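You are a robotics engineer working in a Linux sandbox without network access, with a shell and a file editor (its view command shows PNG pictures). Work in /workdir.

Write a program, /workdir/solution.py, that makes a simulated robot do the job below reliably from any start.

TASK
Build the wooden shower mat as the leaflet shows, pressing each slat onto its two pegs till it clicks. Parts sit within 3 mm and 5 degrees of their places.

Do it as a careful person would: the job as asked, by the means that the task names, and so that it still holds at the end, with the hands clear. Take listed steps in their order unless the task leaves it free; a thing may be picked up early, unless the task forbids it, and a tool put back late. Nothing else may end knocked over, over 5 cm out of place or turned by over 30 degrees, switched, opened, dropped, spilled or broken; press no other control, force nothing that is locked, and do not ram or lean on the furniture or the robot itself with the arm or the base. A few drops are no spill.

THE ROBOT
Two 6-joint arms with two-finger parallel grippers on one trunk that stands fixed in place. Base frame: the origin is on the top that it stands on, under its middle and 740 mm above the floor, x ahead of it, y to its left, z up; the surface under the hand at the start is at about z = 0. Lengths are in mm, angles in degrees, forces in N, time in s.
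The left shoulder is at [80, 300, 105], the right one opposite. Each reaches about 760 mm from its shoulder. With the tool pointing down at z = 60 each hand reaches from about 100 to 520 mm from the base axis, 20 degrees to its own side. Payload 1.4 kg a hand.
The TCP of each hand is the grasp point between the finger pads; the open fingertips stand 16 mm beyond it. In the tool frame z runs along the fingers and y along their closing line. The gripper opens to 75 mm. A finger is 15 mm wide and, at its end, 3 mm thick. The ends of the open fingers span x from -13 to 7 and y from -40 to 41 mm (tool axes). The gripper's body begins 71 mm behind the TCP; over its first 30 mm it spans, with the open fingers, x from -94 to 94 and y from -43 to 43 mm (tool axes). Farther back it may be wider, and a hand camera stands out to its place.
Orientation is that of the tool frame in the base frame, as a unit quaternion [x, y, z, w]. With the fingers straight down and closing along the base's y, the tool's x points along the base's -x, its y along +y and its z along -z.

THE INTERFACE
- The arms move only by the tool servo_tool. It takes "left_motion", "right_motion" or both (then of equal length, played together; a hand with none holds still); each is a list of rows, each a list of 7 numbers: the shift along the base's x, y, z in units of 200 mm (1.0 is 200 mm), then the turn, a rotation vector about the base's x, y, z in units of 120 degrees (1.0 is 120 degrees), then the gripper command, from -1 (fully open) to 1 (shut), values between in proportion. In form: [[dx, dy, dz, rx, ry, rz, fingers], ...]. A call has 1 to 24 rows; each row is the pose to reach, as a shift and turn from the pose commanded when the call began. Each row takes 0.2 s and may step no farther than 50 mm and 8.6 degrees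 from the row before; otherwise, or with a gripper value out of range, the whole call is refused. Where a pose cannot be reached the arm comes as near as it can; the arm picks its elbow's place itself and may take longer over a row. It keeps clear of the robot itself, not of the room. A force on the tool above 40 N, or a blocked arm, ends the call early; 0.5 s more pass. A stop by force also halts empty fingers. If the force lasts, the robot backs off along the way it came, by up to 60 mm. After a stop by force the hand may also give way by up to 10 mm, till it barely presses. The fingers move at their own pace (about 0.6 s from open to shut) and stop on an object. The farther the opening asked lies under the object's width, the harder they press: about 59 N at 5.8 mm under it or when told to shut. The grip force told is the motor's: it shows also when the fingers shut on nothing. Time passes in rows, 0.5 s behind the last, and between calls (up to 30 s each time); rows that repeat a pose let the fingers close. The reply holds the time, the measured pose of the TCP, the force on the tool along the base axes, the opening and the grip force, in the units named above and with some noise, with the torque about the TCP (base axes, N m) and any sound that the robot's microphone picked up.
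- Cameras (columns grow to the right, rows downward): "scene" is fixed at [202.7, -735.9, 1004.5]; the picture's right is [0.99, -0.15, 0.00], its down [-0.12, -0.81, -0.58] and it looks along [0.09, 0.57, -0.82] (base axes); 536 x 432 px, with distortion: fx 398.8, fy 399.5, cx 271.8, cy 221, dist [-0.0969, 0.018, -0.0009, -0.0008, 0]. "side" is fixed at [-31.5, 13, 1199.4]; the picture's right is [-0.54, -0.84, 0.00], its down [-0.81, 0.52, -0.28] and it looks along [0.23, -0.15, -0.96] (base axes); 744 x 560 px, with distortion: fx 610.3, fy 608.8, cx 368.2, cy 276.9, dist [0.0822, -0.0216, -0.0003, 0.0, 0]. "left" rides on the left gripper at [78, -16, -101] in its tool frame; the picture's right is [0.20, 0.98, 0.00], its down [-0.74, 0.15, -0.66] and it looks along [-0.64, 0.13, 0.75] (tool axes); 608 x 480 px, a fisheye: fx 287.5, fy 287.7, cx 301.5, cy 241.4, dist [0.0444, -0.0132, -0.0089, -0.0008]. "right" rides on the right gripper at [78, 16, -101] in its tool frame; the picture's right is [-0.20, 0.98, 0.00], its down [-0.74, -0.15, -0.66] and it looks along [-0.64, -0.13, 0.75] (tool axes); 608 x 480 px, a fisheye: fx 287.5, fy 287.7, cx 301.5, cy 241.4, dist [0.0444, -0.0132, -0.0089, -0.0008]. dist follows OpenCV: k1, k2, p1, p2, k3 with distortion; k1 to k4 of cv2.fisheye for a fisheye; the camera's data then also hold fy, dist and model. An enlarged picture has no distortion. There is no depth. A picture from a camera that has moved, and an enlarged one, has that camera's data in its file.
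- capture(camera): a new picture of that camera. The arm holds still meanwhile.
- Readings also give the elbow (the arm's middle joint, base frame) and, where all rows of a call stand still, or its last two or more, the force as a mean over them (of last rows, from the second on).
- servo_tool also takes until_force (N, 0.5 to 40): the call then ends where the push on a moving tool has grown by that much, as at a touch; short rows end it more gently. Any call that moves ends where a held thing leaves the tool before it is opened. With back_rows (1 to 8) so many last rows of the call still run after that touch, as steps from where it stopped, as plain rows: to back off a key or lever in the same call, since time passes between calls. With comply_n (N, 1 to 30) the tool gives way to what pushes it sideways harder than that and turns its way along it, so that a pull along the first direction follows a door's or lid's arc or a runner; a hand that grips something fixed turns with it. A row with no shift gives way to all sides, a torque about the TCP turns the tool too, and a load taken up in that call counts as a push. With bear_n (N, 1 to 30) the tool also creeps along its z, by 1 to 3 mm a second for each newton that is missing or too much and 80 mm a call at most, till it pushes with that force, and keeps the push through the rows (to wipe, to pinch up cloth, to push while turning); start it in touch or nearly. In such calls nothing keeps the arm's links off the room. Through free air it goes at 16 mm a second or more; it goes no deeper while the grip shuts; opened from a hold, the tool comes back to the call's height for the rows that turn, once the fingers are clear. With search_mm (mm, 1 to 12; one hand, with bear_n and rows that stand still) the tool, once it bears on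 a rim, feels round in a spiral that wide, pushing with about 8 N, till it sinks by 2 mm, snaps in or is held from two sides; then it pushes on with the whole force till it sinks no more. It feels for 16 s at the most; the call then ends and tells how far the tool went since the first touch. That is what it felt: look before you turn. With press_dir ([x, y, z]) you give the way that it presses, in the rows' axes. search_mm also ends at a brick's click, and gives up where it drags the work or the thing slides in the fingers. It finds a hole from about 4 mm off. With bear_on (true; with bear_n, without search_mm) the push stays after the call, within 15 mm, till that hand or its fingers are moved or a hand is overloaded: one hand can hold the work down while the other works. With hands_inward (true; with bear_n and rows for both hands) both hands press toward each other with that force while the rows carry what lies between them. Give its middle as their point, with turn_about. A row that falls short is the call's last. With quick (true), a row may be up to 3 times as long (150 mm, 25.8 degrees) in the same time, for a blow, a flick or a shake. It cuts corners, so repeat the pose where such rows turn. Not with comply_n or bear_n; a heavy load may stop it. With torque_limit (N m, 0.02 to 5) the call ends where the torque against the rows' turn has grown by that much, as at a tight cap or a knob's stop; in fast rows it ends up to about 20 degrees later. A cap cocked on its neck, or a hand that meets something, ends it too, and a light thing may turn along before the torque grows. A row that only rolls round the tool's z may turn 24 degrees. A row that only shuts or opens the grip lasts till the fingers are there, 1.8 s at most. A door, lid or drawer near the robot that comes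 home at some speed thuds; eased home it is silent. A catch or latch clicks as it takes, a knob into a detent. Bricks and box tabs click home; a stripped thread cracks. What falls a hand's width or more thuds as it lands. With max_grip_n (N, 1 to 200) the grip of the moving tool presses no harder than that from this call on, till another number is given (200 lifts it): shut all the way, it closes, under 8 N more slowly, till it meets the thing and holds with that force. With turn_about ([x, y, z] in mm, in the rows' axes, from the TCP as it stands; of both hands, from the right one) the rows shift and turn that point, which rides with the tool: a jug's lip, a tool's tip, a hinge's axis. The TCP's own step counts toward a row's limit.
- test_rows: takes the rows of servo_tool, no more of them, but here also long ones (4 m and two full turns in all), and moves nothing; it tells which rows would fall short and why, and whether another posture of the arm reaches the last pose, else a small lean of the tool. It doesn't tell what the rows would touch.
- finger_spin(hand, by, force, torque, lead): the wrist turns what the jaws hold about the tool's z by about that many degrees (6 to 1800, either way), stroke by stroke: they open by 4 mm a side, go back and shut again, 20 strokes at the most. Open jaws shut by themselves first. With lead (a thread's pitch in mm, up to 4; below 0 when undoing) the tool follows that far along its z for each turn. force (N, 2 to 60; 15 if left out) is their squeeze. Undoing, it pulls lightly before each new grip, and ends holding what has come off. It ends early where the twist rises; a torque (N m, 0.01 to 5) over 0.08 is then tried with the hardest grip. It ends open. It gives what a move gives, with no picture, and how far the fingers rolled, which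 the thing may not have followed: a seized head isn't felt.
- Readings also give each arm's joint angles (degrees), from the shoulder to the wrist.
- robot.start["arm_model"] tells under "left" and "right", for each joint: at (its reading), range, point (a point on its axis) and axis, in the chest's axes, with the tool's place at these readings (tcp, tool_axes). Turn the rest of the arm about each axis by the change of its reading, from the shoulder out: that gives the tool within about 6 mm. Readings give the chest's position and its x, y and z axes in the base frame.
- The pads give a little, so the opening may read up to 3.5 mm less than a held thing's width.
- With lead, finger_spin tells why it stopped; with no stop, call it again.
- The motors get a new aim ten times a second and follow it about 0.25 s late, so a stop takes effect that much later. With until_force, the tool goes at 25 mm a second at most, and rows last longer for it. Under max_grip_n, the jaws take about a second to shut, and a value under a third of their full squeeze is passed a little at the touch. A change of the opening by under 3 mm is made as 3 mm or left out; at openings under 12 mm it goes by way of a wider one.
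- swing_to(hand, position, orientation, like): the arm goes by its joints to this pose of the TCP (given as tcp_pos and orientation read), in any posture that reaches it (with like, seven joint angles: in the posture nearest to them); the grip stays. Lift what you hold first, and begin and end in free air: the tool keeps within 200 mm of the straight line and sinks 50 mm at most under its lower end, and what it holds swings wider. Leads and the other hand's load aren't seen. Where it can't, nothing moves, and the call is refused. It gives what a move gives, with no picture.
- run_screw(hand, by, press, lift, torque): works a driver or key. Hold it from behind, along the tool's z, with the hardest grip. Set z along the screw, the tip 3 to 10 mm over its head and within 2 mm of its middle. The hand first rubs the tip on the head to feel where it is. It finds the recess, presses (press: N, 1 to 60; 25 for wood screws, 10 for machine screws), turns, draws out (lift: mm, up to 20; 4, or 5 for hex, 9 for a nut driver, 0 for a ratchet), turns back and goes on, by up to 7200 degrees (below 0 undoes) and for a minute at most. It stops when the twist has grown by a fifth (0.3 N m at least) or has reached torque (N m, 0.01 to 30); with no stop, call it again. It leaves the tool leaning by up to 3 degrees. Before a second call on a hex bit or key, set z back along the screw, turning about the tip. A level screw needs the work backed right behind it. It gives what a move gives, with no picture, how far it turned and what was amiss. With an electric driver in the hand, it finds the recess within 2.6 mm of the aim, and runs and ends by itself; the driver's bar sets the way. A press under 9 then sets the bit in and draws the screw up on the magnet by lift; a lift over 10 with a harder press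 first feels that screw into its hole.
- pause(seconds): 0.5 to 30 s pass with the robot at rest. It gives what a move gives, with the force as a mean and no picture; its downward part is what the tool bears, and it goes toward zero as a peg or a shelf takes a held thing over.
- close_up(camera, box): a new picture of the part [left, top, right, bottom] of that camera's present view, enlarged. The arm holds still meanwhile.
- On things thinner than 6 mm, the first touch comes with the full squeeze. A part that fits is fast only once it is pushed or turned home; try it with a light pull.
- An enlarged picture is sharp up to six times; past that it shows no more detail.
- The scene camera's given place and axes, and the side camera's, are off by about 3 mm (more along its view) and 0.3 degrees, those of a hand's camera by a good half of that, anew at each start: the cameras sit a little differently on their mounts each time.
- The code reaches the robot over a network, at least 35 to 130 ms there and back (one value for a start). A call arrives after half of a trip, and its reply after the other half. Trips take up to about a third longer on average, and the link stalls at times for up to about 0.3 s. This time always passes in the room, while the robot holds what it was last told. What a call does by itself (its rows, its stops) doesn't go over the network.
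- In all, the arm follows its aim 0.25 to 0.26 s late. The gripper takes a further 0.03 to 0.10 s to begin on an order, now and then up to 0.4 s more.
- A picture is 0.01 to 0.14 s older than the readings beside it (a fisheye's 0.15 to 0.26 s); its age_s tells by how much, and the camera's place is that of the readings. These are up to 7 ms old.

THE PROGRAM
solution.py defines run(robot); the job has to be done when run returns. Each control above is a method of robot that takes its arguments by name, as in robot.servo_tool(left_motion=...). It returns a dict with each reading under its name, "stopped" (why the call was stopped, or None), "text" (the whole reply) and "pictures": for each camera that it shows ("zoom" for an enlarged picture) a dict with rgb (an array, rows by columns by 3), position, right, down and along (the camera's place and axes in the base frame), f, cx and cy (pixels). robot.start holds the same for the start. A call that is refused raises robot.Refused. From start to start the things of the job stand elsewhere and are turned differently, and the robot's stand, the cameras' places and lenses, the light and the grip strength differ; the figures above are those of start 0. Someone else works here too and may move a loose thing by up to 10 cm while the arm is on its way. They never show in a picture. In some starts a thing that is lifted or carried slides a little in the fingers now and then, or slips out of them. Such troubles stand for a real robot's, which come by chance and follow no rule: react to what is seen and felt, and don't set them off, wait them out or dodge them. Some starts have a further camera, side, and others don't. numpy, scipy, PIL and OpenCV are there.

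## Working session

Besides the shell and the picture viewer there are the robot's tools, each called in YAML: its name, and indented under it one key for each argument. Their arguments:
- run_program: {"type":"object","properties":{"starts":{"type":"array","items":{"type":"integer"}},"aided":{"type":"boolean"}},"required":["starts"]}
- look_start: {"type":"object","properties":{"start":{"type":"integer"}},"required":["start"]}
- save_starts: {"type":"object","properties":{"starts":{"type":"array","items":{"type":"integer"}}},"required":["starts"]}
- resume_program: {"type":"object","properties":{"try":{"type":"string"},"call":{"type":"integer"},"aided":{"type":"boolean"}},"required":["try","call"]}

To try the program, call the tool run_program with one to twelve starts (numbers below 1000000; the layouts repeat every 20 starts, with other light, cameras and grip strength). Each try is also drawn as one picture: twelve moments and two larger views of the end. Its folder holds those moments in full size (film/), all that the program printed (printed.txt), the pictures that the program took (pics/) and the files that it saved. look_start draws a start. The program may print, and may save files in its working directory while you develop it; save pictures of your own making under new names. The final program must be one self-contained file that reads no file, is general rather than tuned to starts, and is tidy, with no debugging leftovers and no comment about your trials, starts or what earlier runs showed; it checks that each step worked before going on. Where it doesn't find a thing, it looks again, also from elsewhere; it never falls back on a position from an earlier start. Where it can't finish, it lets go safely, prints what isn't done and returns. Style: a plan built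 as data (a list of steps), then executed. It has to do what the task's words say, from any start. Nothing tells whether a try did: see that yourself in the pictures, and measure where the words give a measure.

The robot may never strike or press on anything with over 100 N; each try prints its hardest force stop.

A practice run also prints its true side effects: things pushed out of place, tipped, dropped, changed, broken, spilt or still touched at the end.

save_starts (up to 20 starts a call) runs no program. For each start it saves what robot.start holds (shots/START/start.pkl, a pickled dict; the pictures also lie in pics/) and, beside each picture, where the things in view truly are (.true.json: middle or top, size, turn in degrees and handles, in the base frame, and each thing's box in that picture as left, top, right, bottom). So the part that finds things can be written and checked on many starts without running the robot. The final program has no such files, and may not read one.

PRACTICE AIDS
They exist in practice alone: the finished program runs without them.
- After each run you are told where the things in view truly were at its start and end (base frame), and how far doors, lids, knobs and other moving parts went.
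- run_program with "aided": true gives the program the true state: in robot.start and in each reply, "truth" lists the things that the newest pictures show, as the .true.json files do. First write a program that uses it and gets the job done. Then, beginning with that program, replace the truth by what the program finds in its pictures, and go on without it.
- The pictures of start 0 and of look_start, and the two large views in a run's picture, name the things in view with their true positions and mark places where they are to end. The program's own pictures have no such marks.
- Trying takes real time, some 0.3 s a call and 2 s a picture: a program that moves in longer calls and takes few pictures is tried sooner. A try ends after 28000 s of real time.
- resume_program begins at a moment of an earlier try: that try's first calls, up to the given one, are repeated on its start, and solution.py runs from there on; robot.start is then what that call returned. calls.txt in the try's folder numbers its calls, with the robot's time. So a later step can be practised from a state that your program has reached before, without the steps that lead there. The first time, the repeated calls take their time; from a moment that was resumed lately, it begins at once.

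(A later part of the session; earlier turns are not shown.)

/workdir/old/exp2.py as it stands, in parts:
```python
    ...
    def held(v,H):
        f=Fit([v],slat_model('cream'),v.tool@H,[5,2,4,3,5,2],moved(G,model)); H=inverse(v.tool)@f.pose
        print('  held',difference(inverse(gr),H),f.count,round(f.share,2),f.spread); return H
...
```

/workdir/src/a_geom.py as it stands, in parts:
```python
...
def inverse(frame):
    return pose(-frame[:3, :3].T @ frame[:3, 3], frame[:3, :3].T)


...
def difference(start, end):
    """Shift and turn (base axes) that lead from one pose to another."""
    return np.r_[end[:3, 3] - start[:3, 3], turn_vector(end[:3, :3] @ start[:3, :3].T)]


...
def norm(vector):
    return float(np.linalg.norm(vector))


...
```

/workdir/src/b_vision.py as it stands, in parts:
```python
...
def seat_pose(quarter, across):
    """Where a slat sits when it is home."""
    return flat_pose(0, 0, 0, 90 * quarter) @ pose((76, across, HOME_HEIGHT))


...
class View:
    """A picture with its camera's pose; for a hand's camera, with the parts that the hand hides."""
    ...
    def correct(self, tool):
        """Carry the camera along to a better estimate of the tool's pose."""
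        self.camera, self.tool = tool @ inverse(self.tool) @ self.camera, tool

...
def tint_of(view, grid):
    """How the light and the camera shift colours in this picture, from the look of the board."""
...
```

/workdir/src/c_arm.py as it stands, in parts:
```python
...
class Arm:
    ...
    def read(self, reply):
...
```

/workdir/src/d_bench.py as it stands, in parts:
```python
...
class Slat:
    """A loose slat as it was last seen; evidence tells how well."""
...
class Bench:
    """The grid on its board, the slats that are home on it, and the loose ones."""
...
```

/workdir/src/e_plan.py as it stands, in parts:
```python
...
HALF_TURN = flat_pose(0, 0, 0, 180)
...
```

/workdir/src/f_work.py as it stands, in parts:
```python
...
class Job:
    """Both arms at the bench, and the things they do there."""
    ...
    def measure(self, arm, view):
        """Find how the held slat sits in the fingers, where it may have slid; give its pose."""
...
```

```bash
cd /workdir; awk '$1>=156 && $1<=216' runs/013_start20/trace.txt | grep -v -E 'loose|track' | cut -c1-190 | sed 's/spread.*//; s/sag.*//'
```

```text
 156   look right c156 963 0.87 [ 5.1  3.3  3.8  1.2 -1.   0.1] 
 156 grasp right (26, -23) 58 9.9 [ 517.9 -508.4   12.8] middle [ 0.  -0.2]
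 157   send right 5 cmd-q [-0.1 -0.3  0.2 -0.1  0.  -0.1] F [0.2, 0.4, -1.8] gap 58.2  
 158   send right 14 cmd-q [-0.  -2.8  1.9 -2.1  0.9  0.8] F [9.9, -10.3, 0.3] gap 58.2  
 158     step [  0.   -7.7  23.  -20.9   2.7   0.3] short [-0.  -0.9  1.  -0.7 -0.1 -0. ] miss [ 0.4 -0.5 -3.2  0.5  0.5  0. ] 
 159   send right 4 cmd-q [ 0.  -2.5  0.2 -0.2  0.1 -1. ] F [4.4, -3.8, -2.1] gap 58.2  
 159     step [ 0.  -0.4  0.   0.   0.  -0.4] short [ 0.  -0.1 -0.   0.   0.   0. ] miss [ 0.3 -0.7 -1.6  0.3  0.1  0.3] 
 160   send right 3 cmd-q [-0.1 -0.8  0.2 -0.3 -1.  -0. ] F [-1.3, 1.9, -1.1] gap 58.2  
 160     step [ 0.   0.   0.   0.  -0.2  0. ] short [-0.  -0.  -0.   0.  -0.1  0. ] miss [ 0.5 -0.1 -2.6  0.3  0.2  0.4] 
 161   look right c161 510 0.85 [-2.9  0.8 -1.2  0.4  0.4 -0.8] 
 161 at 20 [-1.8  0.8 -4.4  0.5 -0.3 -0.4]
 162   send right 7 cmd-q [ 0.   1.6  0.3 -1.6 -1.2 -1. ] F [-3.2, 3.7, 2.3] gap 58.2  
 162     step [ 0.   2.2  0.  -1.6 -0.3 -0.7] short [ 0.   0.5  0.   0.2 -0.2 -0. ] miss [ 0.9 -1.7  3.8  0.3 -0.3  0.1] 
 163   send right 4 cmd-q [-0.   1.9  0.3 -0.3 -1.3 -0.9] F [-1.7, 2.1, 3.1] gap 58.2  
 163     step [ 0.   0.6  0.   0.  -0.3 -0.3] short [-0.   0.5  0.  -0.  -0.2  0.1] miss [ 0.8 -1.3  3.3  0.2 -0.4  0.5] 
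 164   send right 4 cmd-q [ 0.1  1.5  0.2 -0.3 -0.9 -0.2] F [-4.4, 4.5, 1.9] gap 58.2  
 164     step [ 0.   0.5  0.   0.  -0.2  0. ] short [ 0.  -0.2 -0.   0.   0.3 -0. ] miss [ 0.5 -0.4 -1.6  1.1 -0.1  0.3] 
 165   look right c165 414 0.95 [ 0.7  0.7  0.9 -0.1  0.1  0.1] 
 165 at 0 [ 1.2 -0.4 -0.3  0.3 -0.2  0.6]
 166   send right 5 cmd-q [ 0.  -0.4  0.5 -0.5 -0.1 -0. ] F [0.4, 0.6, 1.0] gap 41.1  
 167   send right 7 cmd-q [-0.  -0.1 -1.3  1.2 -0.  -0.7] F [-4.2, 4.2, -3.1] gap 41.1  
 167     step [ 0.  -0.  -5.6  6.8  0.  -0.2] short [-0.   0.  -0.4  0.   0.   0.2] miss [-0.9  1.2  1.   0.7  0.7  0.4] 
 168   look right c168 463 0.96 [ 1.6 -2.3  0.3 -0.  -0.3 -0. ] 
 168   held 101 0.82 [ 1.3  0.7 -0.6 -0.3 -1.6  1. ] still 0.8
 169   send right 19 cmd-q [ 0.2 -2.   1.2 -2.   0.3 -0.7] F [6.8, -0.1, 0.2] gap 41.1  
 170   look right c170 1118 0.9 [ 0.8 -2.5  0.  -0.   0.3 -0.3] 
 170   held 97 0.82 [ 0.8  1.3 -0.2 -0.5 -0.1  1. ] still 0.8
 171   send right 8 cmd-q [ 0.1  1.4  0.6 -1.4 -1.7  0. ] F [0.2, -0.5, 3.1] gap 41.1  
 171     step [ 0.   1.4  4.1 -5.8 -1.   0. ] short [ 0.  -0.2 -0.8  0.3 -0.7  0. ] miss [-2.7 -2.4 -5.8 -0.2  0.6 -0. ] 
 172   send right 5 cmd-q [ 0.1 -2.2 -0.1 -1.6 -1.6 -0. ] F [4.0, -0.2, -2.3] gap 41.1  
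 172     step [ 0.  -0.6  0.  -0.7 -0.8  0. ] short [ 0.   0.2  0.  -0.1 -0.2 -0. ] miss [ 0.2 -1.   0.8  0.6 -0.7 -0.1] 
 173   send right 6 cmd-q [ 0.1  1.4 -0.2 -1.6 -1.5 -0.8] F [-5.6, -0.7, 0.9] gap 41.1  
 173     step [ 0.   1.7  0.  -0.7 -0.3 -0.3] short [ 0.  -0.1 -0.  -0.   0.1  0.1] miss [-0.4 -0.5 -0.9  0.8  1.3  0.2] 
 174   look right c174 946 0.91 [-0.9  0.5  1.3 -0.3 -0.3  0.3] 
 174   held 74 0.82 [ 2.6  1.5 -1.6 -0.4 -1.4  1.1] still 0.66
 174 steer 14 [-0.8  1.8  3.1 -0.9  1.1 -0.7]
 175   send right 4 cmd-q [-0.   1.1 -0.  -1.6  0.5 -0.8] F [-3.3, 0.0, 1.6] gap 41.2  
 175     step [ 0.   0.3  0.  -0.4  0.8 -0.9] short [-0.  -0.4  0.  -0.  -0.3 -0.1] miss [ 0.5 -0.3 -2.3 -2.   0.9  0. ] 
 176   send right 3 cmd-q [-0.6 -0.4 -0.1 -0.2 -1.6 -0.8] F [-2.0, 0.8, -2.0] gap 41.2  
 176     step [-0.4 -0.   0.   0.  -1.4 -0.7] short [-0.2  0.   0.  -0.  -0.1  0. ] miss [ 0.2  1.4  1.1 -0.7  0.6  0.6] 
 177   send right 3 cmd-q [-0.1 -0.6 -0.1 -0.2  0.6  1.1] F [-3.1, 0.0, -1.9] gap 41.1  
 177     step [ 0.  -0.   0.   0.   0.5  0.3] short [-0.  -0.   0.  -0.  -0.   0.2] miss [ 0.4  0.3  0.1 -1.2  0.6  0.5] 
 178   send right 3 cmd-q [-0.1 -0.5 -0.3  0.  -0.4  1. ] F [-1.6, 0.1, -2.1] gap 41.2  
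 178     step [0.  0.  0.  0.  0.  0.2] short [-0.  0. -0.  0.  0. -0.] miss [ 0.6  0.7  0.2 -1.1  0.5  0.3] 
 179   look right c179 916 0.91 [ 0.1  0.3 -0.7  0.2 -0.   0.2] 
 179   held 100 0.92 [ 4.1 -0.3 -0.8  0.  -2.   0.1] still 0.83
 179 steer 14 [-0.4  4.3  1.4 -2.9  0.6  0.4]
 180   send right 5 cmd-q [-0.6  1.1 -0.2 -0.1 -1.3 -0.7] F [-9.0, 2.1, 0.1] gap 41.1  
 180     step [-1.5  1.2  0.   0.  -2.6 -1.6] short [-0.  -0.2 -0.   0.   0.3  0.1] miss [ 0.5  1.  -0.7 -0.1  1.4  0.6] 
 181   send right 3 cmd-q [-0.1 -0.6 -0.1 -0.2  1.   0.1] F [0.2, -0.2, -0.8] gap 41.2  
 181     step [0.  0.  0.  0.  0.3 0. ] short [0.  0.  0.  0.  0.3 0. ] miss [ 0.9  1.  -0.2 -0.   1.3  0.5] 
 182   send right 3 cmd-q [-0.1 -0.6 -0.1 -0.2  1.   0.2] F [2.3, 1.1, -0.2] gap 41.1  
 182     step [0.  0.  0.  0.  0.3 0. ] short [-0.  -0.   0.   0.   0.2  0. ] miss [ 1.2  1.  -0.2 -0.1  1.2  0.6] 
 183   send right 3 cmd-q [-0.2 -0.6 -0.1  1.1  1.2  0.8] F [-3.1, 1.3, -2.6] gap 41.1  
 183     step [ 0.  -0.  -0.   0.3  0.3  0.3] short [-0.   0.   0.  -0.2  0.2 -0.2] miss [-0.2  1.4 -0.2 -0.2  1.9  0.3] 
 184   look right c184 937 0.93 [ 1.5  0.6  0.5  0.1 -0.4  0.1] 
 184   held 101 0.92 [ 0.  -0.4 -0.1  0.1  0.1 -0.2] still 0.92
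 184 steer 14 [ 0.5  1.9  0.4 -0.   1.5  0.5]
 185   send right 3 cmd-q [-0.1 -0.5 -0.2 -0.1  1.7  0.1] F [2.0, 0.6, -0.4] gap 41.1  
 185     step [0.  0.  0.  0.  0.7 0. ] short [-0.   0.  -0.   0.   0.6  0. ] miss [ 1.4  1.9  0.7 -0.1  1.3  0.6] 
 186   send right 4 cmd-q [-0.1 -0.6 -0.1  1.2  2.   0.7] F [2.7, 1.3, -0.6] gap 41.1  
 186     step [ 0.  -0.  -0.   0.4  0.7  0.3] short [ 0.  -0.   0.   0.1  0.5 -0.1] miss [ 1.   1.4  0.5 -0.2  1.7  0.2] 
 187   send right 3 cmd-q [-0.1 -0.6 -0.2  0.   2.2 -0.7] F [-0.3, 2.0, -1.4] gap 41.1  
 187     step [ 0.   0.   0.   0.   0.5 -0.3] short [ 0.   0.  -0.   0.   0.4  0. ] miss [ 1.5  1.1  0.6 -0.3  1.3  0.6] 
 188   send right 3 cmd-q [-0.1 -0.6 -0.1  1.2  2.3  0.7] F [0.1, 1.1, -0.4] gap 41.1  
 188     step [ 0.  -0.  -0.   0.4  0.4  0.2] short [-0.  -0.   0.   0.   0.3 -0.1] miss [ 0.5  1.2  0.5 -0.3  1.7  0.3] 
 189   look right c189 935 0.93 [-0.4  0.7  0.2  0.2  0.1  0. ] 
 189   held 65 0.89 [ 0.1 -0.  -0.   0.2  0.1 -0.2] still 0.89
 189 steer 14 [-0.4  1.9  0.7 -0.1  1.9  0.7]
 190   send right 10 cmd-q [-0.1  3.   0.   0.5  1.7 -0. ] F [-8.6, -0.6, 6.3] gap 40.6  
 191   look right c191 915 0.93 [-0.6 -0.6  1.4 -0.2  0.1 -0.2] 
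 191   held 102 0.93 [-0.  -0.2 -0.1  0.2 -0.5 -0.4] still 0.93
 191 on pegs [ 3.9 -1.5 11.1  1.9 -0.4  0.9] 
 192   send right 4 cmd-q [-0.1 -2.6  1.2  1.   2.4 -0. ] F [10.6, 0.7, -1.9] gap 39.9  
 193   send right 4 cmd-q [-0.4 -2.3  0.9 -1.1  2.4  0.7] F [10.9, 1.1, -1.0] gap 39.8  
 193     step [ 0.  -2.4  3.6 -3.9  1.2  1.3] short [-0.   0.1 -0.   0.6  0.4 -0. ] miss [ 1.3  3.1  1.4 -0.8 -0.7  0.2] 
 194   send right 4 cmd-q [-1.  -0.7 -0.1  1.6  0.7 -0.7] F [-0.2, 2.5, -3.4] gap 39.8  
 194     step [-0.4  0.   0.   0.6  0.  -0.2] short [-0.4 -0.   0.   0.3  0.   0. ] miss [ 0.3  3.   1.4 -0.7 -0.5  0.4] 
 195   send right 4 cmd-q [-0.3 -0.6 -0.3  0.5  2.8 -0.1] F [-2.0, 0.9, -1.3] gap 39.8  
 195     step [0. 0. 0. 0. 1. 0.] short [-0.   0.  -0.   0.   0.8 -0. ] miss [ 1.   2.8  0.5 -0.9 -0.7  0.3] 
 196   send right 4 cmd-q [-1.1 -0.6 -0.   1.6  0.7  0.2] F [0.6, 3.1, -3.2] gap 39.8  
 196     step [-0.4  0.   0.   0.6  0.   0. ] short [-0.3 -0.   0.   0.1  0.   0. ] miss [-0.1  2.6  1.3 -0.8 -0.4  0.4] 
 197   look right c197 955 0.91 [-0.8  1.1 -0.5 -0.1  0.1  0. ] 
 197   held 110 1.0 [-0.4  0.2  1.2 -0.1  0.  -0.1] still 1.0
 197 steer 14 [-0.8  3.8 -1.  -0.9 -0.4  0.5]
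 198   send right 4 cmd-q [-0.8 -0.5 -0.2  0.5 -0.1 -0.8] F [0.2, 3.0, -1.7] gap 39.8  
 198     step [-0.7  0.   0.   0.  -0.3 -0.3] short [ 0.1  0.  -0.   0.   0.9 -0.1] miss [ 1.5  1.9  2.1  0.4 -0.8  0.1] 
 199   send right 4 cmd-q [-0.3 -0.7 -0.1  1.8  2.4 -0.1] F [1.3, 1.9, -1.8] gap 39.8  
 199     step [0.  0.  0.  0.5 0.8 0. ] short [-0.  -0.   0.   0.3  0.6 -0. ] miss [ 0.9  1.7  1.4  0.1 -0.5  0.1] 
 200   send right 4 cmd-q [-0.2 -0.7 -0.   1.7  2.5  0.1] F [-1.0, 1.3, -2.1] gap 39.8  
 200     step [0.  0.  0.  0.3 0.7 0. ] short [-0.  -0.   0.   0.   0.5  0. ] miss [ 0.5  1.5  1.4 -0.  -0.4  0.2] 
 201   send right 3 cmd-q [-0.3 -0.5 -0.3  0.6  2.6 -0.1] F [1.3, 2.0, -1.2] gap 39.8  
 201     step [0.  0.  0.  0.  0.6 0. ] short [-0.   0.  -0.   0.   0.6 -0. ] miss [ 1.3  1.7  1.6 -0.  -0.7  0.1] 
 202   look right c202 967 0.91 [-0.6 -0.3  0.6  0.2  0.3 -0. ] 
 202   held 113 1.0 [-0.5 -0.3  0.4  0.2 -0.3 -0.1] still 1.0
 202 steer 14 [ 0.   1.2  1.8 -0.1 -0.3  0.3]
 203   send right 3 cmd-q [-0.2 -0.5 -0.4  0.5  2.6 -0.1] F [0.5, 0.2, -1.8] gap 39.8  
 203     step [0.  0.  0.  0.  0.5 0. ] short [ 0.   0.  -0.   0.   0.5 -0. ] miss [ 0.6  1.2  1.9 -0.1 -0.4  0.2] 
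 204   send right 3 cmd-q [-0.2 -0.7  0.1 -0.   2.5  0.1] F [-0.1, 0.0, -1.2] gap 39.8  
 204     step [0.  0.  0.  0.  0.5 0. ] short [ 0.  -0.   0.  -0.   0.4  0. ] miss [ 0.7  1.   2.  -0.2 -0.3  0.2] 
 205   send right 3 cmd-q [-0.2 -0.6 -0.1  0.2  2.5  0. ] F [0.5, 1.5, -0.3] gap 39.8  
 205     step [0.  0.  0.  0.  0.4 0. ] short [ 0.  -0.   0.  -0.   0.4  0. ] miss [ 0.8  0.8  2.  -0.2 -0.3  0.2] 
 206   send right 4 cmd-q [-0.2  1.4 -0.3  0.4  2.3 -0. ] F [-4.4, 0.8, 2.8] gap 39.8  
 206     step [ 0.   0.3 -0.   0.   0.2  0. ] short [ 0.   0.2 -0.   0.   0.2  0. ] miss [ 0.8  0.8  1.2 -0.2 -0.3  0.2] 
 207   look right c207 963 0.91 [-0.   0.   0.4 -0.  -0.1 -0. ] 
 207   held 98 1.0 [-0.1  0.  -0.   0.1 -0.  -0. ] still 1.0
 207 steer 14 [ 0.4  0.6  1.4 -0.3 -0.3  0.3]
 208   send right 11 cmd-q [ 0.   3.4  0.4 -0.5  2.3 -0.1] F [-8.4, -0.7, 8.4] gap 39.8  
 209   look right c209 980 0.92 [ 0.9 -2.   1.6 -0.1 -0.2 -0.3] 
 209   held 107 0.92 [-0.9  0.   0.5  0.2 -1.   0. ] still 0.92
 209 on pegs [ 0.4 -2.5 16.   0.3 -0.4 -0.2] 
 210   send right 3 cmd-q [ 0.6 -1.9  1.  -1.5  1.5 -0.7] F [9.3, -0.5, -0.1] gap 39.8  
 211   send right 4 cmd-q [-0.1  1.7 -0.4  0.5 -1.4  0.7] F [-7.5, 0.0, 1.2] gap 39.8  
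 211     step [ 0.   0.9 -0.   0.  -1.9  0.3] short [ 0.   0.4 -0.   0.  -0.4 -0. ] miss [ 0.5 -1.9  1.6 -0.3  0.4 -0.1] 
 212   send right 4 cmd-q [-0.1  1.6  0.   0.  -0.9  0.2] F [-7.2, 0.7, 1.2] gap 39.8  
 212     step [ 0.   0.4  0.   0.  -0.8  0. ] short [ 0.   0.   0.  -0.   0.2  0. ] miss [ 0.2 -0.8  1.7  0.6  0.8 -0. ] 
 213   send right 3 cmd-q [-0.2 -0.3 -0.1  0.1  0.4 -1. ] F [-0.8, 1.4, -1.3] gap 39.8  
 213     step [ 0.  -0.   0.   0.   0.  -0.2] short [ 0.   0.   0.  -0.  -0.  -0.2] miss [ 0.5 -1.1  2.4  0.5  0.7 -0.1] 
 214   send right 4 cmd-q [-0.2  1.4 -0.1  0.2 -0.6 -1. ] F [-6.1, 0.0, 0.7] gap 39.8  
 214     step [ 0.   0.4 -0.   0.  -0.4 -0.2] short [ 0.  -0.2  0.  -0.   0.4 -0.1] miss [-0.   0.5  0.6  1.3  1.2  0.1] 
 215   look right c215 990 0.91 [ 0.7 -2.   1.  -0.7 -0.3 -0.2] 
 215   held 113 0.97 [-0.3 -0.2  0.3  0.2  0.3  0.2] still 0.97
 215 steer 14 [ 0.2 -1.6  1.5  0.9  1.1 -0.1]
 216   send right 3 cmd-q [ 0.3 -0.2 -0.2  0.3  2.  -0.2] F [0.1, -0.5, -0.6] gap 39.8  
 216     step [0.4 0.  0.  0.  0.5 0. ] short [-0.1  0.  -0.   0.   0.  -0. ] miss [-0.4  0.7  0.9  0.5  0.9  0.2] 
```

```bash
cd /workdir; ls runs/013_start20/film; grep -E '^ *(191|209|274|320|400)\b' runs/013_start20/calls.txt; python replay.py 013_start20 189 225 >/dev/null; ls v/r; python -c "
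import cv2,numpy as np
a=[cv2.resize(cv2.imread(f'v/r/{n}.png'),None,fx=.7,fy=.7,interpolation=cv2.INTER_AREA) for n in ('191','191h','209','209h')]
cv2.imwrite('v/a.png',np.vstack([np.hstack(a[:2]),np.hstack(a[2:])]))"
```

```text
00_0s.png
01_53s.png
02_87s.png
03_132s.png
04_186s.png
05_269s.png
06_370s.png
07_506s.png
08_693s.png
09_815s.png
10_954s.png
11_1069s.png
191 324.3 s capture
209 345.2 s capture
274 418.1 s servo_tool
320 487.1 s capture
400 572.0 s servo_tool
189.png
189h.png
191.png
191h.png
197.png
197h.png
202.png
202h.png
207.png
207h.png
209.png
209h.png
215.png
215h.png
220.png
220h.png
222.png
222h.png
```

View /workdir/v/a.png

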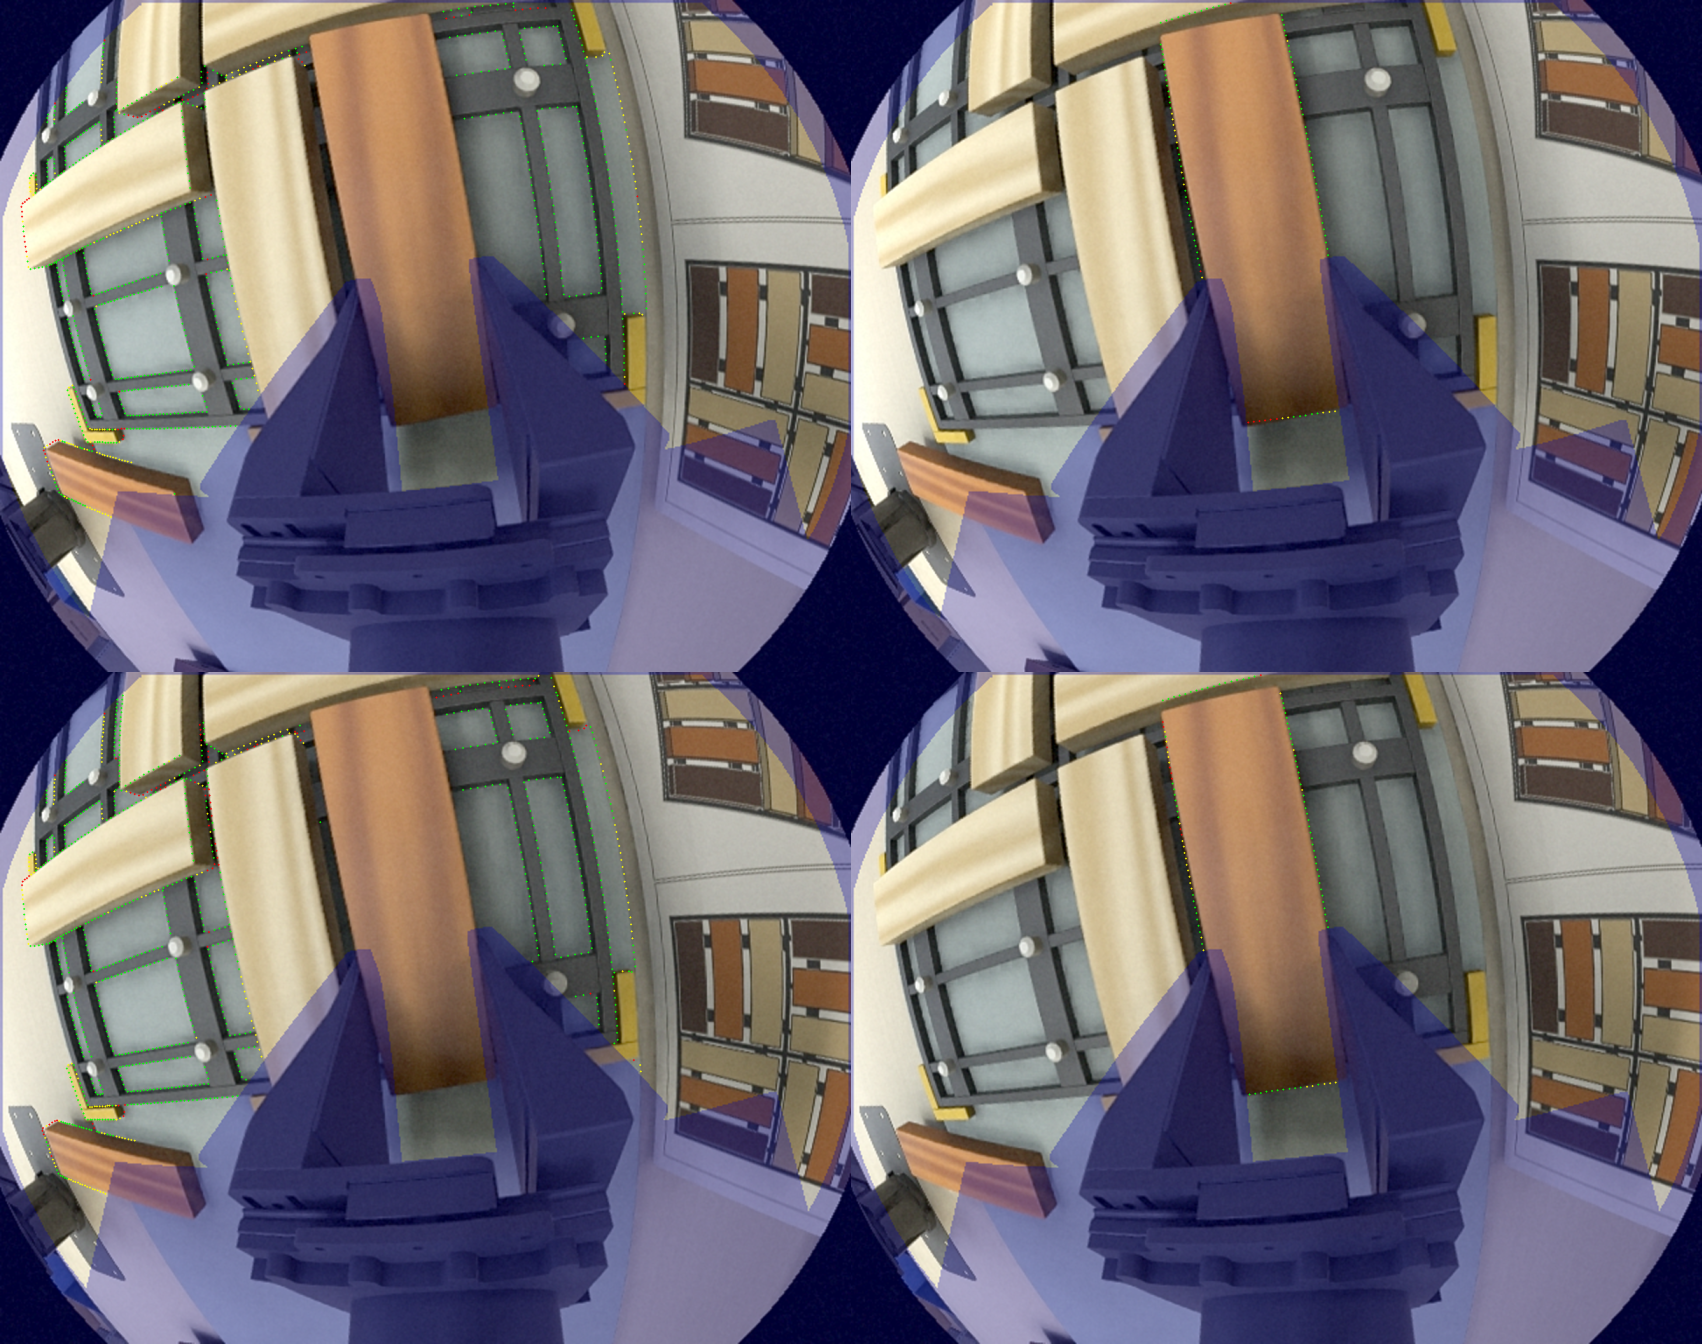

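View /workdir/runs/013_start20/film.png

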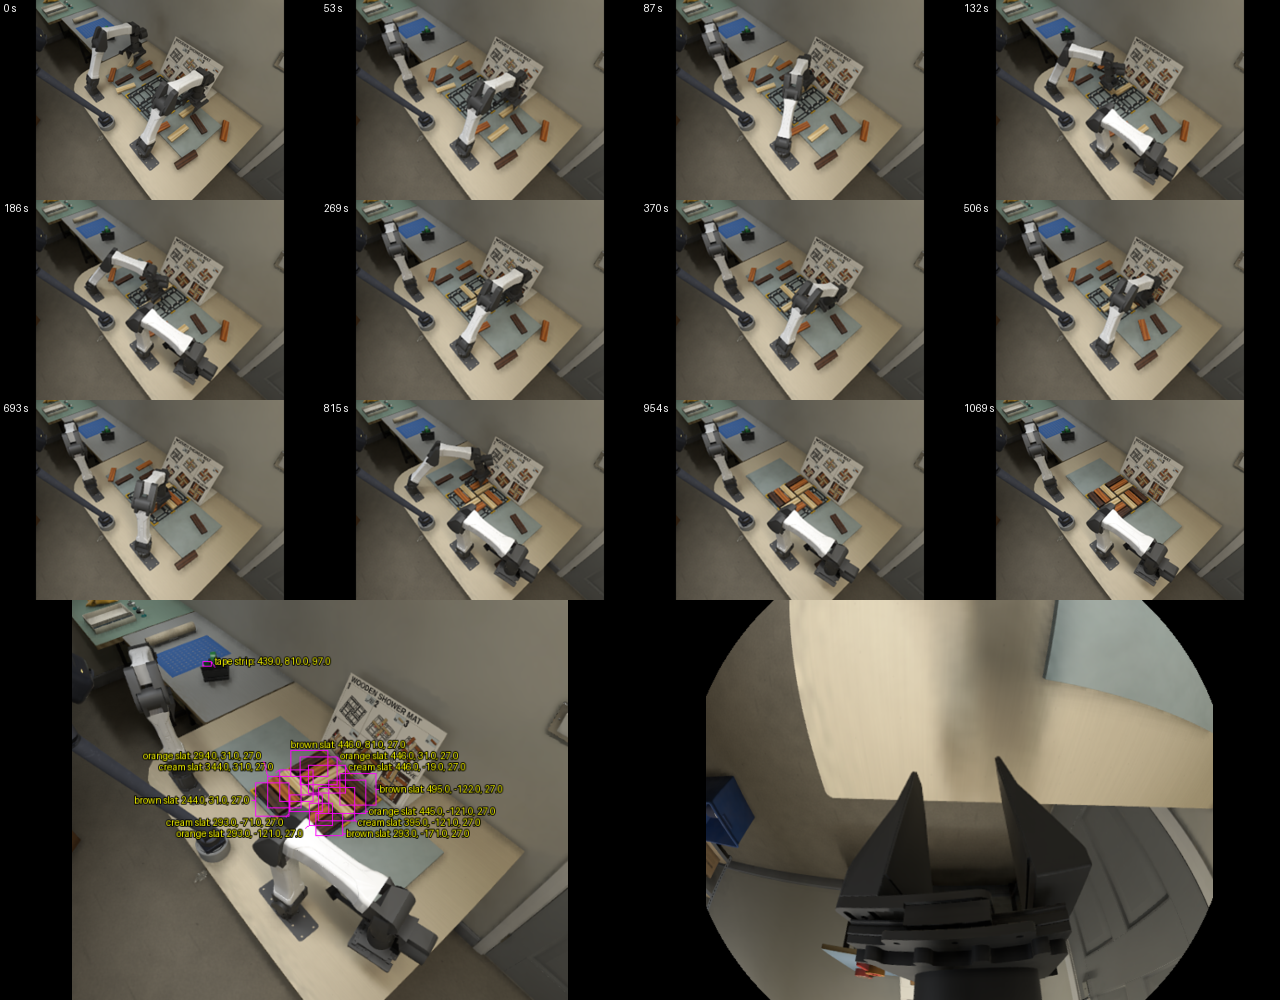

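```bash
cd /workdir; python replay.py 013_start20 160 320 >/dev/null; grep -E 'held|steer|pegs' v/replay.txt | awk '$1>=262' | cut -c1-120; python -c "
import cv2,numpy as np
a=[cv2.imread(f'v/r/{n}.png')[0:680,380:800] for n in ('165s','168h','170h','174h','179h','191h','209h','277h')]
cv2.imwrite('v/a.png',np.vstack([np.hstack(a[:4]),np.hstack(a[4:])]))"
```

```text
 263   held 100 1.0 [-0.7 -0.1  0.9 -0.1 -0.3  0.1] still 1.0
 263 on pegs [ 2.9 -0.3  6.  -0.  -0.3  0.5] 
 269   held 98 1.0 [-0.6  0.  -0.  -0.  -0.3 -0. ] still 1.0
 269 steer 14 [-0.   0.3 -1.5 -0.6  0.6 -0.2]
 271   held 98 1.0 [-0.1  0.   0.3  0.   0.2  0.1] still 1.0
 271 on pegs [ 2.9 -0.8  6.1  1.3 -0.7  0.1] 
 273   held 100 1.0 [-0.2 -0.2 -0.3  0.  -0.2  0.1] still 1.0
 273 on pegs [ 2.7 -0.6  5.6  0.6 -0.6  0.1] 
 274 SETBACK the slat did not go onto its pegs
 277   held 122 1.0 [-4.5 -0.6  2.8  0.3  2.   0.1] still 0.82
 282   held 122 1.0 [ 0.   0.2 -0.3  0.2  0.2  0.2] still 1.0
 282 steer 8 [-1.9 -2.9 -0.5  0.1  0.2 -0.6]
 302   held 105 0.99 [ 0.3  0.2  0.3 -0.  -0.   0.4] still 0.99
 304   held 99 1.0 [ 0.3 -0.   0.3  0.1  0.1 -0.1] still 1.0
 310   held 61 0.97 [ 0.1  0.2 -0.1  0.   0.1 -0.3] still 0.97
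 310 steer 14 [-2.3  1.4 -0.6  0.5  1.2 -0.1]
 315   held 62 0.94 [ 7.  -0.5 -3.1 -0.1 -3.4 -0. ] still 0.7
 315 steer 14 [-1.   6.1  2.6 -3.6  0.4 -0. ]
 320   held 88 0.89 [ 0.4 -0.1 -0.5  0.  -0.   0.2] still 0.89
 320 steer 14 [ 0.5  0.3  3.3  0.8  0.8 -0.3]
```

View /workdir/v/a.png

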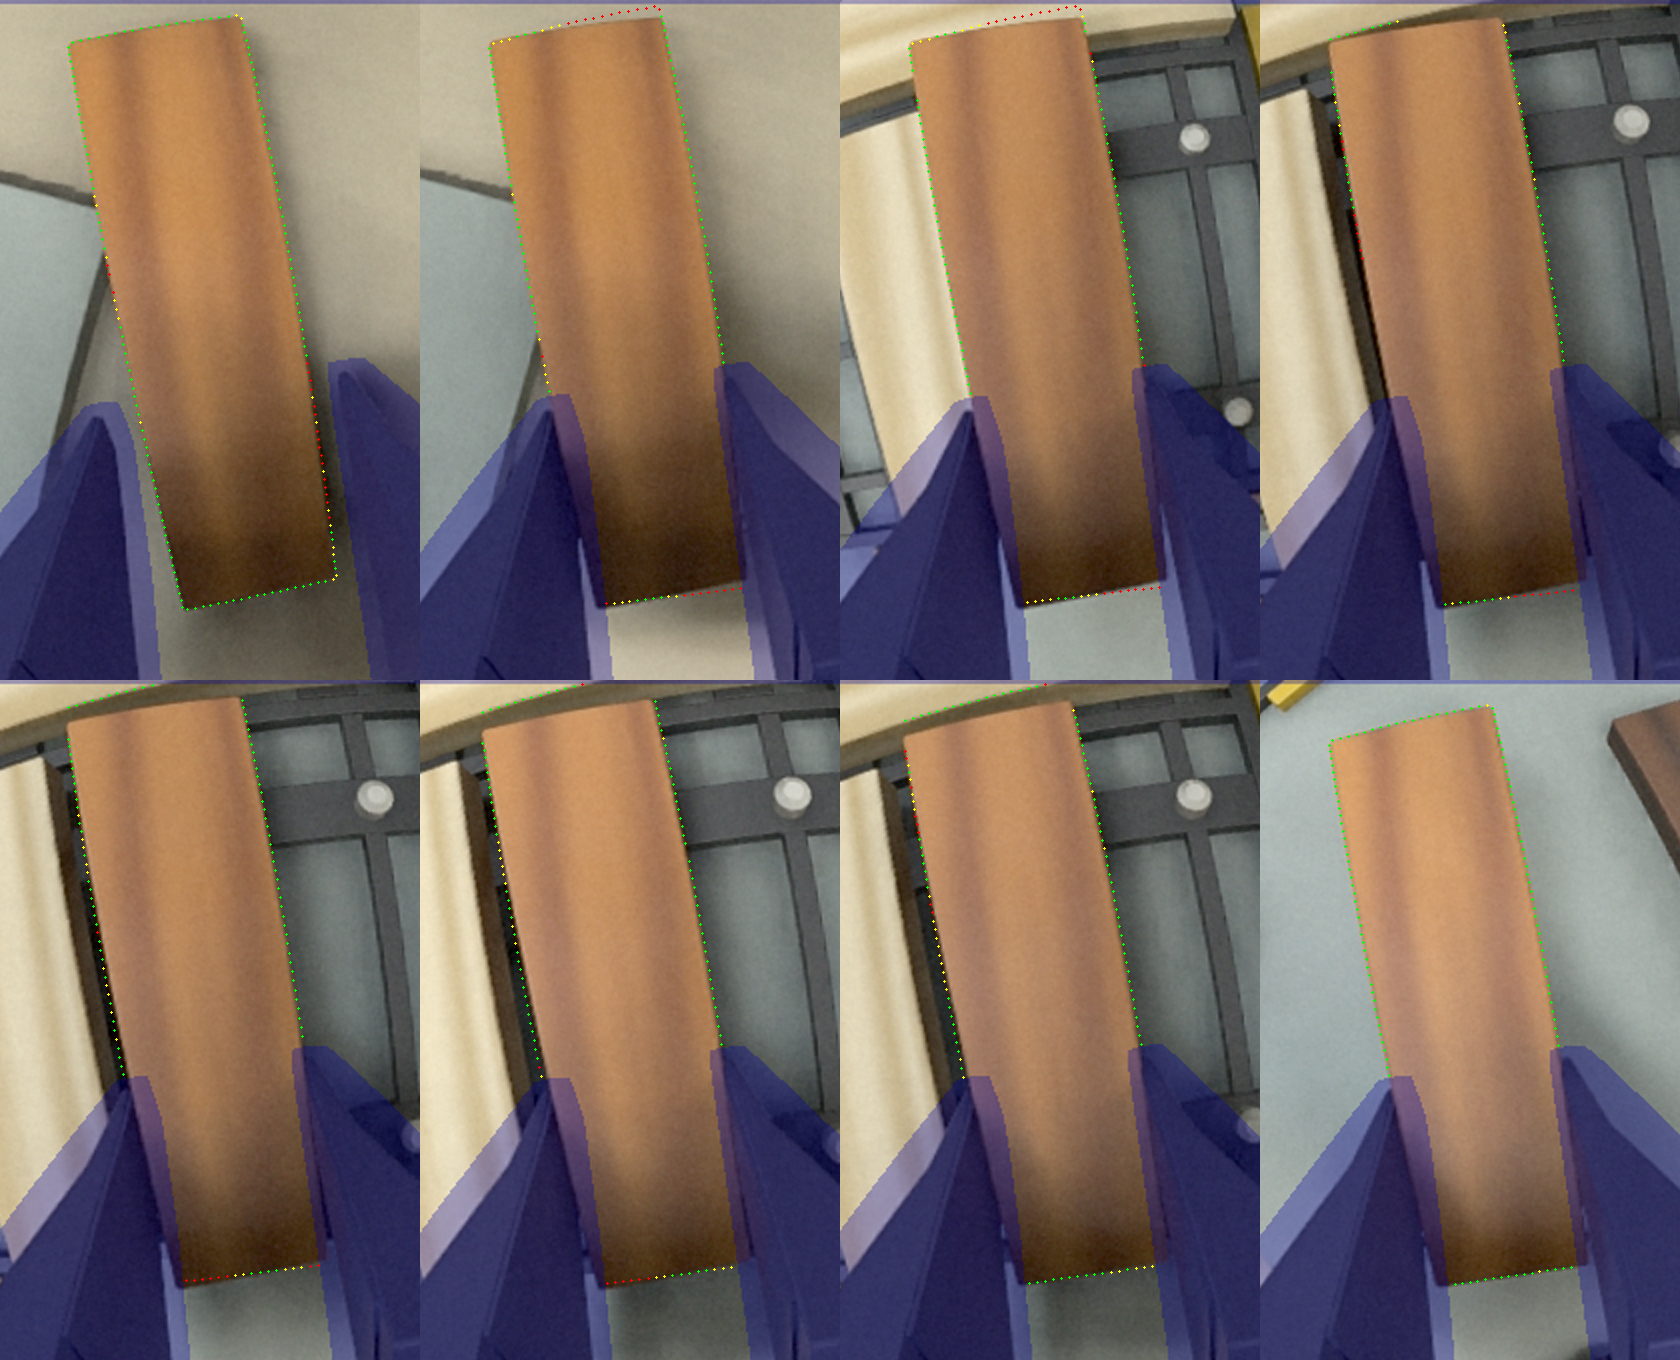

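```bash
cd /workdir; cat t18.py; cat t15.py
```

```text
exec(open('t15.py').read().split("if __name__=='__main__':\n  for c")[0])
import itertools
eps=[list(g) for k,g in itertools.groupby(recs,key=lambda r:(r['run'],r['ident']))]
def meas(view,b,colour,ref):
    others=moved(b.grid,b.kit())+b.loose_boxes(); model=slat_model(colour)
    fit=lambda guess,doubt,reaches: Fit([view],model,view.tool@guess,doubt,others,reaches,spacing=2.0)
    still=best=fit(ref,(1,1,1.5,1,2,1),(3,3)); take=best.share>0.88
    if not take:
        slides=[pose((x,0,z),turn((0,p,0)))@ref for x,z,p in ((0,0,0),(0,5,0),(0,0,10),(0,0,-10),(10,0,0),(-10,0,0))]
        best=max(*(fit(g,(5,2,4,1,6,1),(r,4,3)) for g in slides for r in (6,14)),key=lambda f:f.score*f.share)
        take=best.share>0.75 and best.share>still.share+0.15
    return (inverse(view.tool)@best.pose if take else ref),still,best,take
for ep in [e for e in eps if e[0]["colour"]=="brown" or e[0]["call"] in (32,68,107,386,439,302)][int(sys.argv[1])::2]:
    ref=ref0=ep[0]['before']; out=f"{ep[0]['run'][4:]} {ep[0]['call']} {ep[0]['colour'][:3]}"
    for r in ep[:14]:
        v,b=mk(r); ref,still,best,take=meas(v,b,r['colour'],ref); d=difference(ref0,inverse(v.tool)@best.pose)
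        h=(v.tool@ref)[2,3]-26.8
        out+=f" |h{h:.0f} {still.share*100:.0f}/{best.share*100:.0f}{'*' if take else ' '}{d[0]:.1f},{d[1]:.1f},{d[2]:.1f},{d[4]:.0f}"
    print(out)
import sys,copy
exec(open('replay.py').read().split("if __name__")[0])
recs=pickle.load(open('held_012_start0.pkl','rb'))+pickle.load(open('held_012_start9.pkl','rb'))
def mk(r):
    p=dict(r['pic'],rgb=cv2.imdecode(r['pic']['rgb'],1)); v=View(p,r['read'],r['gap']); v.correct(r['tool'])
    b=Bench(); b.grid=r['grid']; b.seated=r['seated']; b.loose=[Slat(c,p,100) for c,p in r['loose']]
    return v,b
if __name__=='__main__':
  for c in (602,595,736):
    r=[r for r in recs if r['call']==c and r['run']=='012_start0'][0]; v,b=mk(r)
    others=moved(b.grid,b.kit())+b.loose_boxes()
    e=Edges(v,moved(v.tool@r['before'],slat_model('brown')),others,2.0,8)
    off=np.arange(-6,13,1.0)
    print(c,len(e.points),collections.Counter(tuple(MATERIALS[s] for s in ss) for ss in e.sides))
    loc=apply(inverse(v.tool@r['before']),e.points)
    for name,sel in (('side+',(loc[:,1]>19.9)&(loc[:,0]*r['before'][0,0]>10)),('side-',(loc[:,1]<-19.9)&(loc[:,0]*r['before'][0,0]>10)),('near',loc[:,0]*r['before'][0,0]>69.9),('far',loc[:,0]*r['before'][0,0]<-69.9)):
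        if not sel.any(): continue
        sgn=np.where(e.sides[sel,0]==2,1,-1)
        line=e.pixels[sel,None]+off[:,None]*(e.normals[sel]*sgn[:,None])[:,None]
        prof=v.sample(line).mean(0)
        print(' ',name,sel.sum(),collections.Counter(tuple(MATERIALS[s] for s in ss) for ss in e.sides[sel]))
        print((prof.T*100).round().astype(int))
print(LOOKS[:5]*100)
```

```bash
cd /workdir; cat > t24.py <<'E'
"""held-slat benchmark: python t24.py SRCDIR [part nparts] ; episodes cached in v/eps.pkl"""
import sys,pickle,glob,os,types,time
D=sys.argv[1]
for f in sorted(glob.glob(f'/workdir/{D}/[a-z]_*.py')): exec(compile(open(f).read(),f,'exec'))
trace=show=lambda *a:None
PICTURE=lambda:''
np.set_printoptions(precision=1,suppress=True,linewidth=220)
def load(run):
    f=open(f'/workdir/runs/{run}/log.pkl','rb'); L=[]
    try:
        while True: L.append(pickle.load(f))
    except EOFError: return L
def episodes(run):
    fn=f'v/eps_{run}.pkl'
    if not os.path.exists(fn):
        L=pickle.load(open(f'v/looks_{run}.pkl','rb')); log=load(run); eps=[]; cur=[]
        for o in L:
            if o['held']: cur.append(dict(o,pic=log[o['n']][2]['pictures'][o['hand']],run=run))
            elif cur: eps.append(cur); cur=[]
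        pickle.dump(eps,open(fn,'wb'))
    return pickle.load(open(fn,'rb'))
def mk(o):
    v=View(dict(o['pic'],rgb=cv2.imdecode(o['pic']['rgb'],1)),o['read'],o['gap']); v.correct(o['true'])
    b=Bench(); b.grid=o['grid']; b.seated=o['seated']; b.loose=[Slat(*s) for s in o['loose']]; v.tint=tint_of(v,b.grid)
    return v,b
def chain(ep,J=None):
    J=Job.__new__(Job); arm=types.SimpleNamespace(held=Slat(*ep[0]['held'],100),middle=[0]); P=[]
    for o in ep:
        v,J.bench=mk(o); arm.gap=o['gap']; arm.heard=''
        try: J.measure(arm,v); ok=True
        except Setback: ok=False
        P.append((arm.held.pose,ok))
    return P
if __name__=='__main__':
    part,n=(int(a) for a in sys.argv[2:4]); RUNS=sorted(os.path.basename(f)[6:-4] for f in glob.glob('v/looks_*.pkl'))
    dev=[];fin=[]
    for ep in [e for r in RUNS for e in episodes(r)][part::n]:
        P=chain(ep); last=P[-1][0]; ds=np.array([difference(last,p) for p,_ in P]); o=ep[-1]; end=''
        if 'pegs' in o['caller']:
            seen=o['true']@last; d=min((difference(np.eye(4),inverse(o['grid']@seat_pose(q,a)@f)@seen) for q in range(4) for a in (26,76,126) for f in (np.eye(4),HALF_TURN)),key=norm)
            fin.append(d); end=f'final {d[:3]}'
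        dev+=list(ds[2:])
        if np.abs(ds[:,:3]).max()>2.2 or not all(ok for _,ok in P) or (end and norm(d[:2])>1.8):
            print(o['run'][9:],ep[0]['held'][0][:3],*[f"{e['n']}:{d[0]:.0f},{d[2]:.0f},{d[4]:.0f}{'' if ok else '!'}" for e,d,(_,ok) in zip(ep,ds,P)][:14],end)
    print('dev rms',np.sqrt(np.mean(np.square(dev),0)).round(2).tolist(),'median',np.median(np.abs(dev),0).round(2).tolist(),'final rms',np.sqrt(np.mean(np.square(fin),0)).round(2).tolist(),len(fin))
E
python -c "
import sys; sys.argv=['x','src']; exec(open('t24.py').read().split('if __name__')[0])
for f in glob.glob('v/looks_*.pkl'): episodes(f[8:-4])"
cat > b24.sh <<'E'
python t24.py $1 0 2 > v/o0.txt & python t24.py $1 1 2 > v/o1.txt; wait; cat v/o0.txt v/o1.txt | sort
E
time bash b24.sh old/src4
```

```text
20 cre 98:0,-2,1 100:-0,0,0 105:0,0,0 109:0,0,0 111:0,0,0 final [-0.1  0.1  0.8]
20 ora 168:1,-3,3 170:1,-3,3 174:4,-4,1 179:8,-5,-1 184:8,-5,-1 189:8,-5,-0 191:8,-5,-1 197:8,-4,-1 202:7,-4,-1 207:7,-4,-1 209:6,-4,-2 215:6,-3,-2 220:6,-3,-2 222:6,-3,-1 
20 ora 302:1,1,1 304:1,1,1 310:1,1,1 315:8,-2,-3 320:9,-3,-3 325:9,-2,-3 327:9,-2,-3 330:9,-2,-3 332:9,-2,-3 338:9,-2,-3 343:9,-2,-3 345:9,-2,-3 351:9,-2,-3 356:9,-2,-3 
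20 ora 514:-1,-5,9 517:-0,1,0 524:-0,1,-0 526:0,0,0 final [-0.8  0.3  1.4]
20 ora 547:0,3,2 549:0,2,1 556:0,0,1 560:0,0,0 562:0,0,0 568:-0,-0,0 570:0,0,0 final [ 0.7 -1.2  3.8]
22 bro 367:1,2,3 370:1,3,2 377:1,3,2 379:1,-1,-0 382:1,-1,-0 385:1,-1,-0 387:0,0,0 final [ 0.3 -0.7  4.6]
22 cre 110:-1,-4,2 112:-0,-4,2 117:0,-0,0 120:0,0,0 122:0,0,0 final [ 0.2 -0.   1. ]
22 cre 44:-0,2,0 46:-0,1,0 53:-0,0,0 55:-0,0,0 57:0,0,0 final [ 0.3 -0.3  0.8]
29 bro 438:1,3,2 440:1,3,2 447:1,3,2 451:1,3,2 453:0,0,0 final [0.5 0.9 2.9]
29 ora 239:-2,1,0 242:-3,2,1 249:-3,2,1 253:-3,2,1 255:0,1,0 261:-0,1,-0 266:-0,1,-0 269:-0,1,-0 271:0,0,0 final [-0.6  0.3  2. ]
32 bro 349:-1,1,-0 352:-1,1,-0 358:-1,1,-0 360:-2,-3,-3 362:0,0,0 final [1.1 0.5 2.2]
32 bro 383:-1,-3,1 385:-0,0,-0 389:-1,0,0 392:-0,0,0 393:-0,0,0 394:0,0,0 396:0,0,0 final [1.7 0.7 3. ]
32 cre 142:1,-3,0 145:0,-1,-0 152:-0,-0,0 154:0,0,0 final [0.1 0.5 2. ]
32 ora 258:-2,1,-0 262:-0,2,0 265:-0,1,-0 268:0,0,0 270:0,0,0 final [-0.1 -0.   1. ]
38 bro 338:0,1,-0 340:0,3,4 347:0,1,1 352:0,0,1 354:0,0,0 final [-0.6 -0.4  2. ]
38 bro 449:-2,-1,3 451:-2,-1,3 458:-1,-1,1 461:6,-2,-2 464:0,0,-1 468:0,0,-1 470:-0,0,-0 473:-0,0,-0 475:0,0,0 final [ 1.5 -0.7  1.2]
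38 ora 272:-0,2,0 275:0,2,-0 279:0,2,0 281:0,0,0 final [0.1 0.1 2.6]
38 ora 301:0,3,1 303:0,2,2 310:0,1,1 315:0,1,1 317:0,0,0 final [-0.4 -1.   3.3]
dev rms [2.95, 0.44, 1.74, 0.72, 0.85, 0.37] median [0.18, 0.15, 0.31, 0.06, 0.28, 0.09] final rms [0.61, 0.44, 1.88, 1.18, 0.95, 0.26] 31
dev rms [4.02, 0.35, 1.3, 0.18, 1.67, 0.19] median [0.21, 0.17, 0.32, 0.05, 0.23, 0.07] final rms [0.51, 0.55, 2.35, 0.94, 0.97, 0.35] 30
real	0m10.774s
user	0m19.521s
sys	0m1.282s
```

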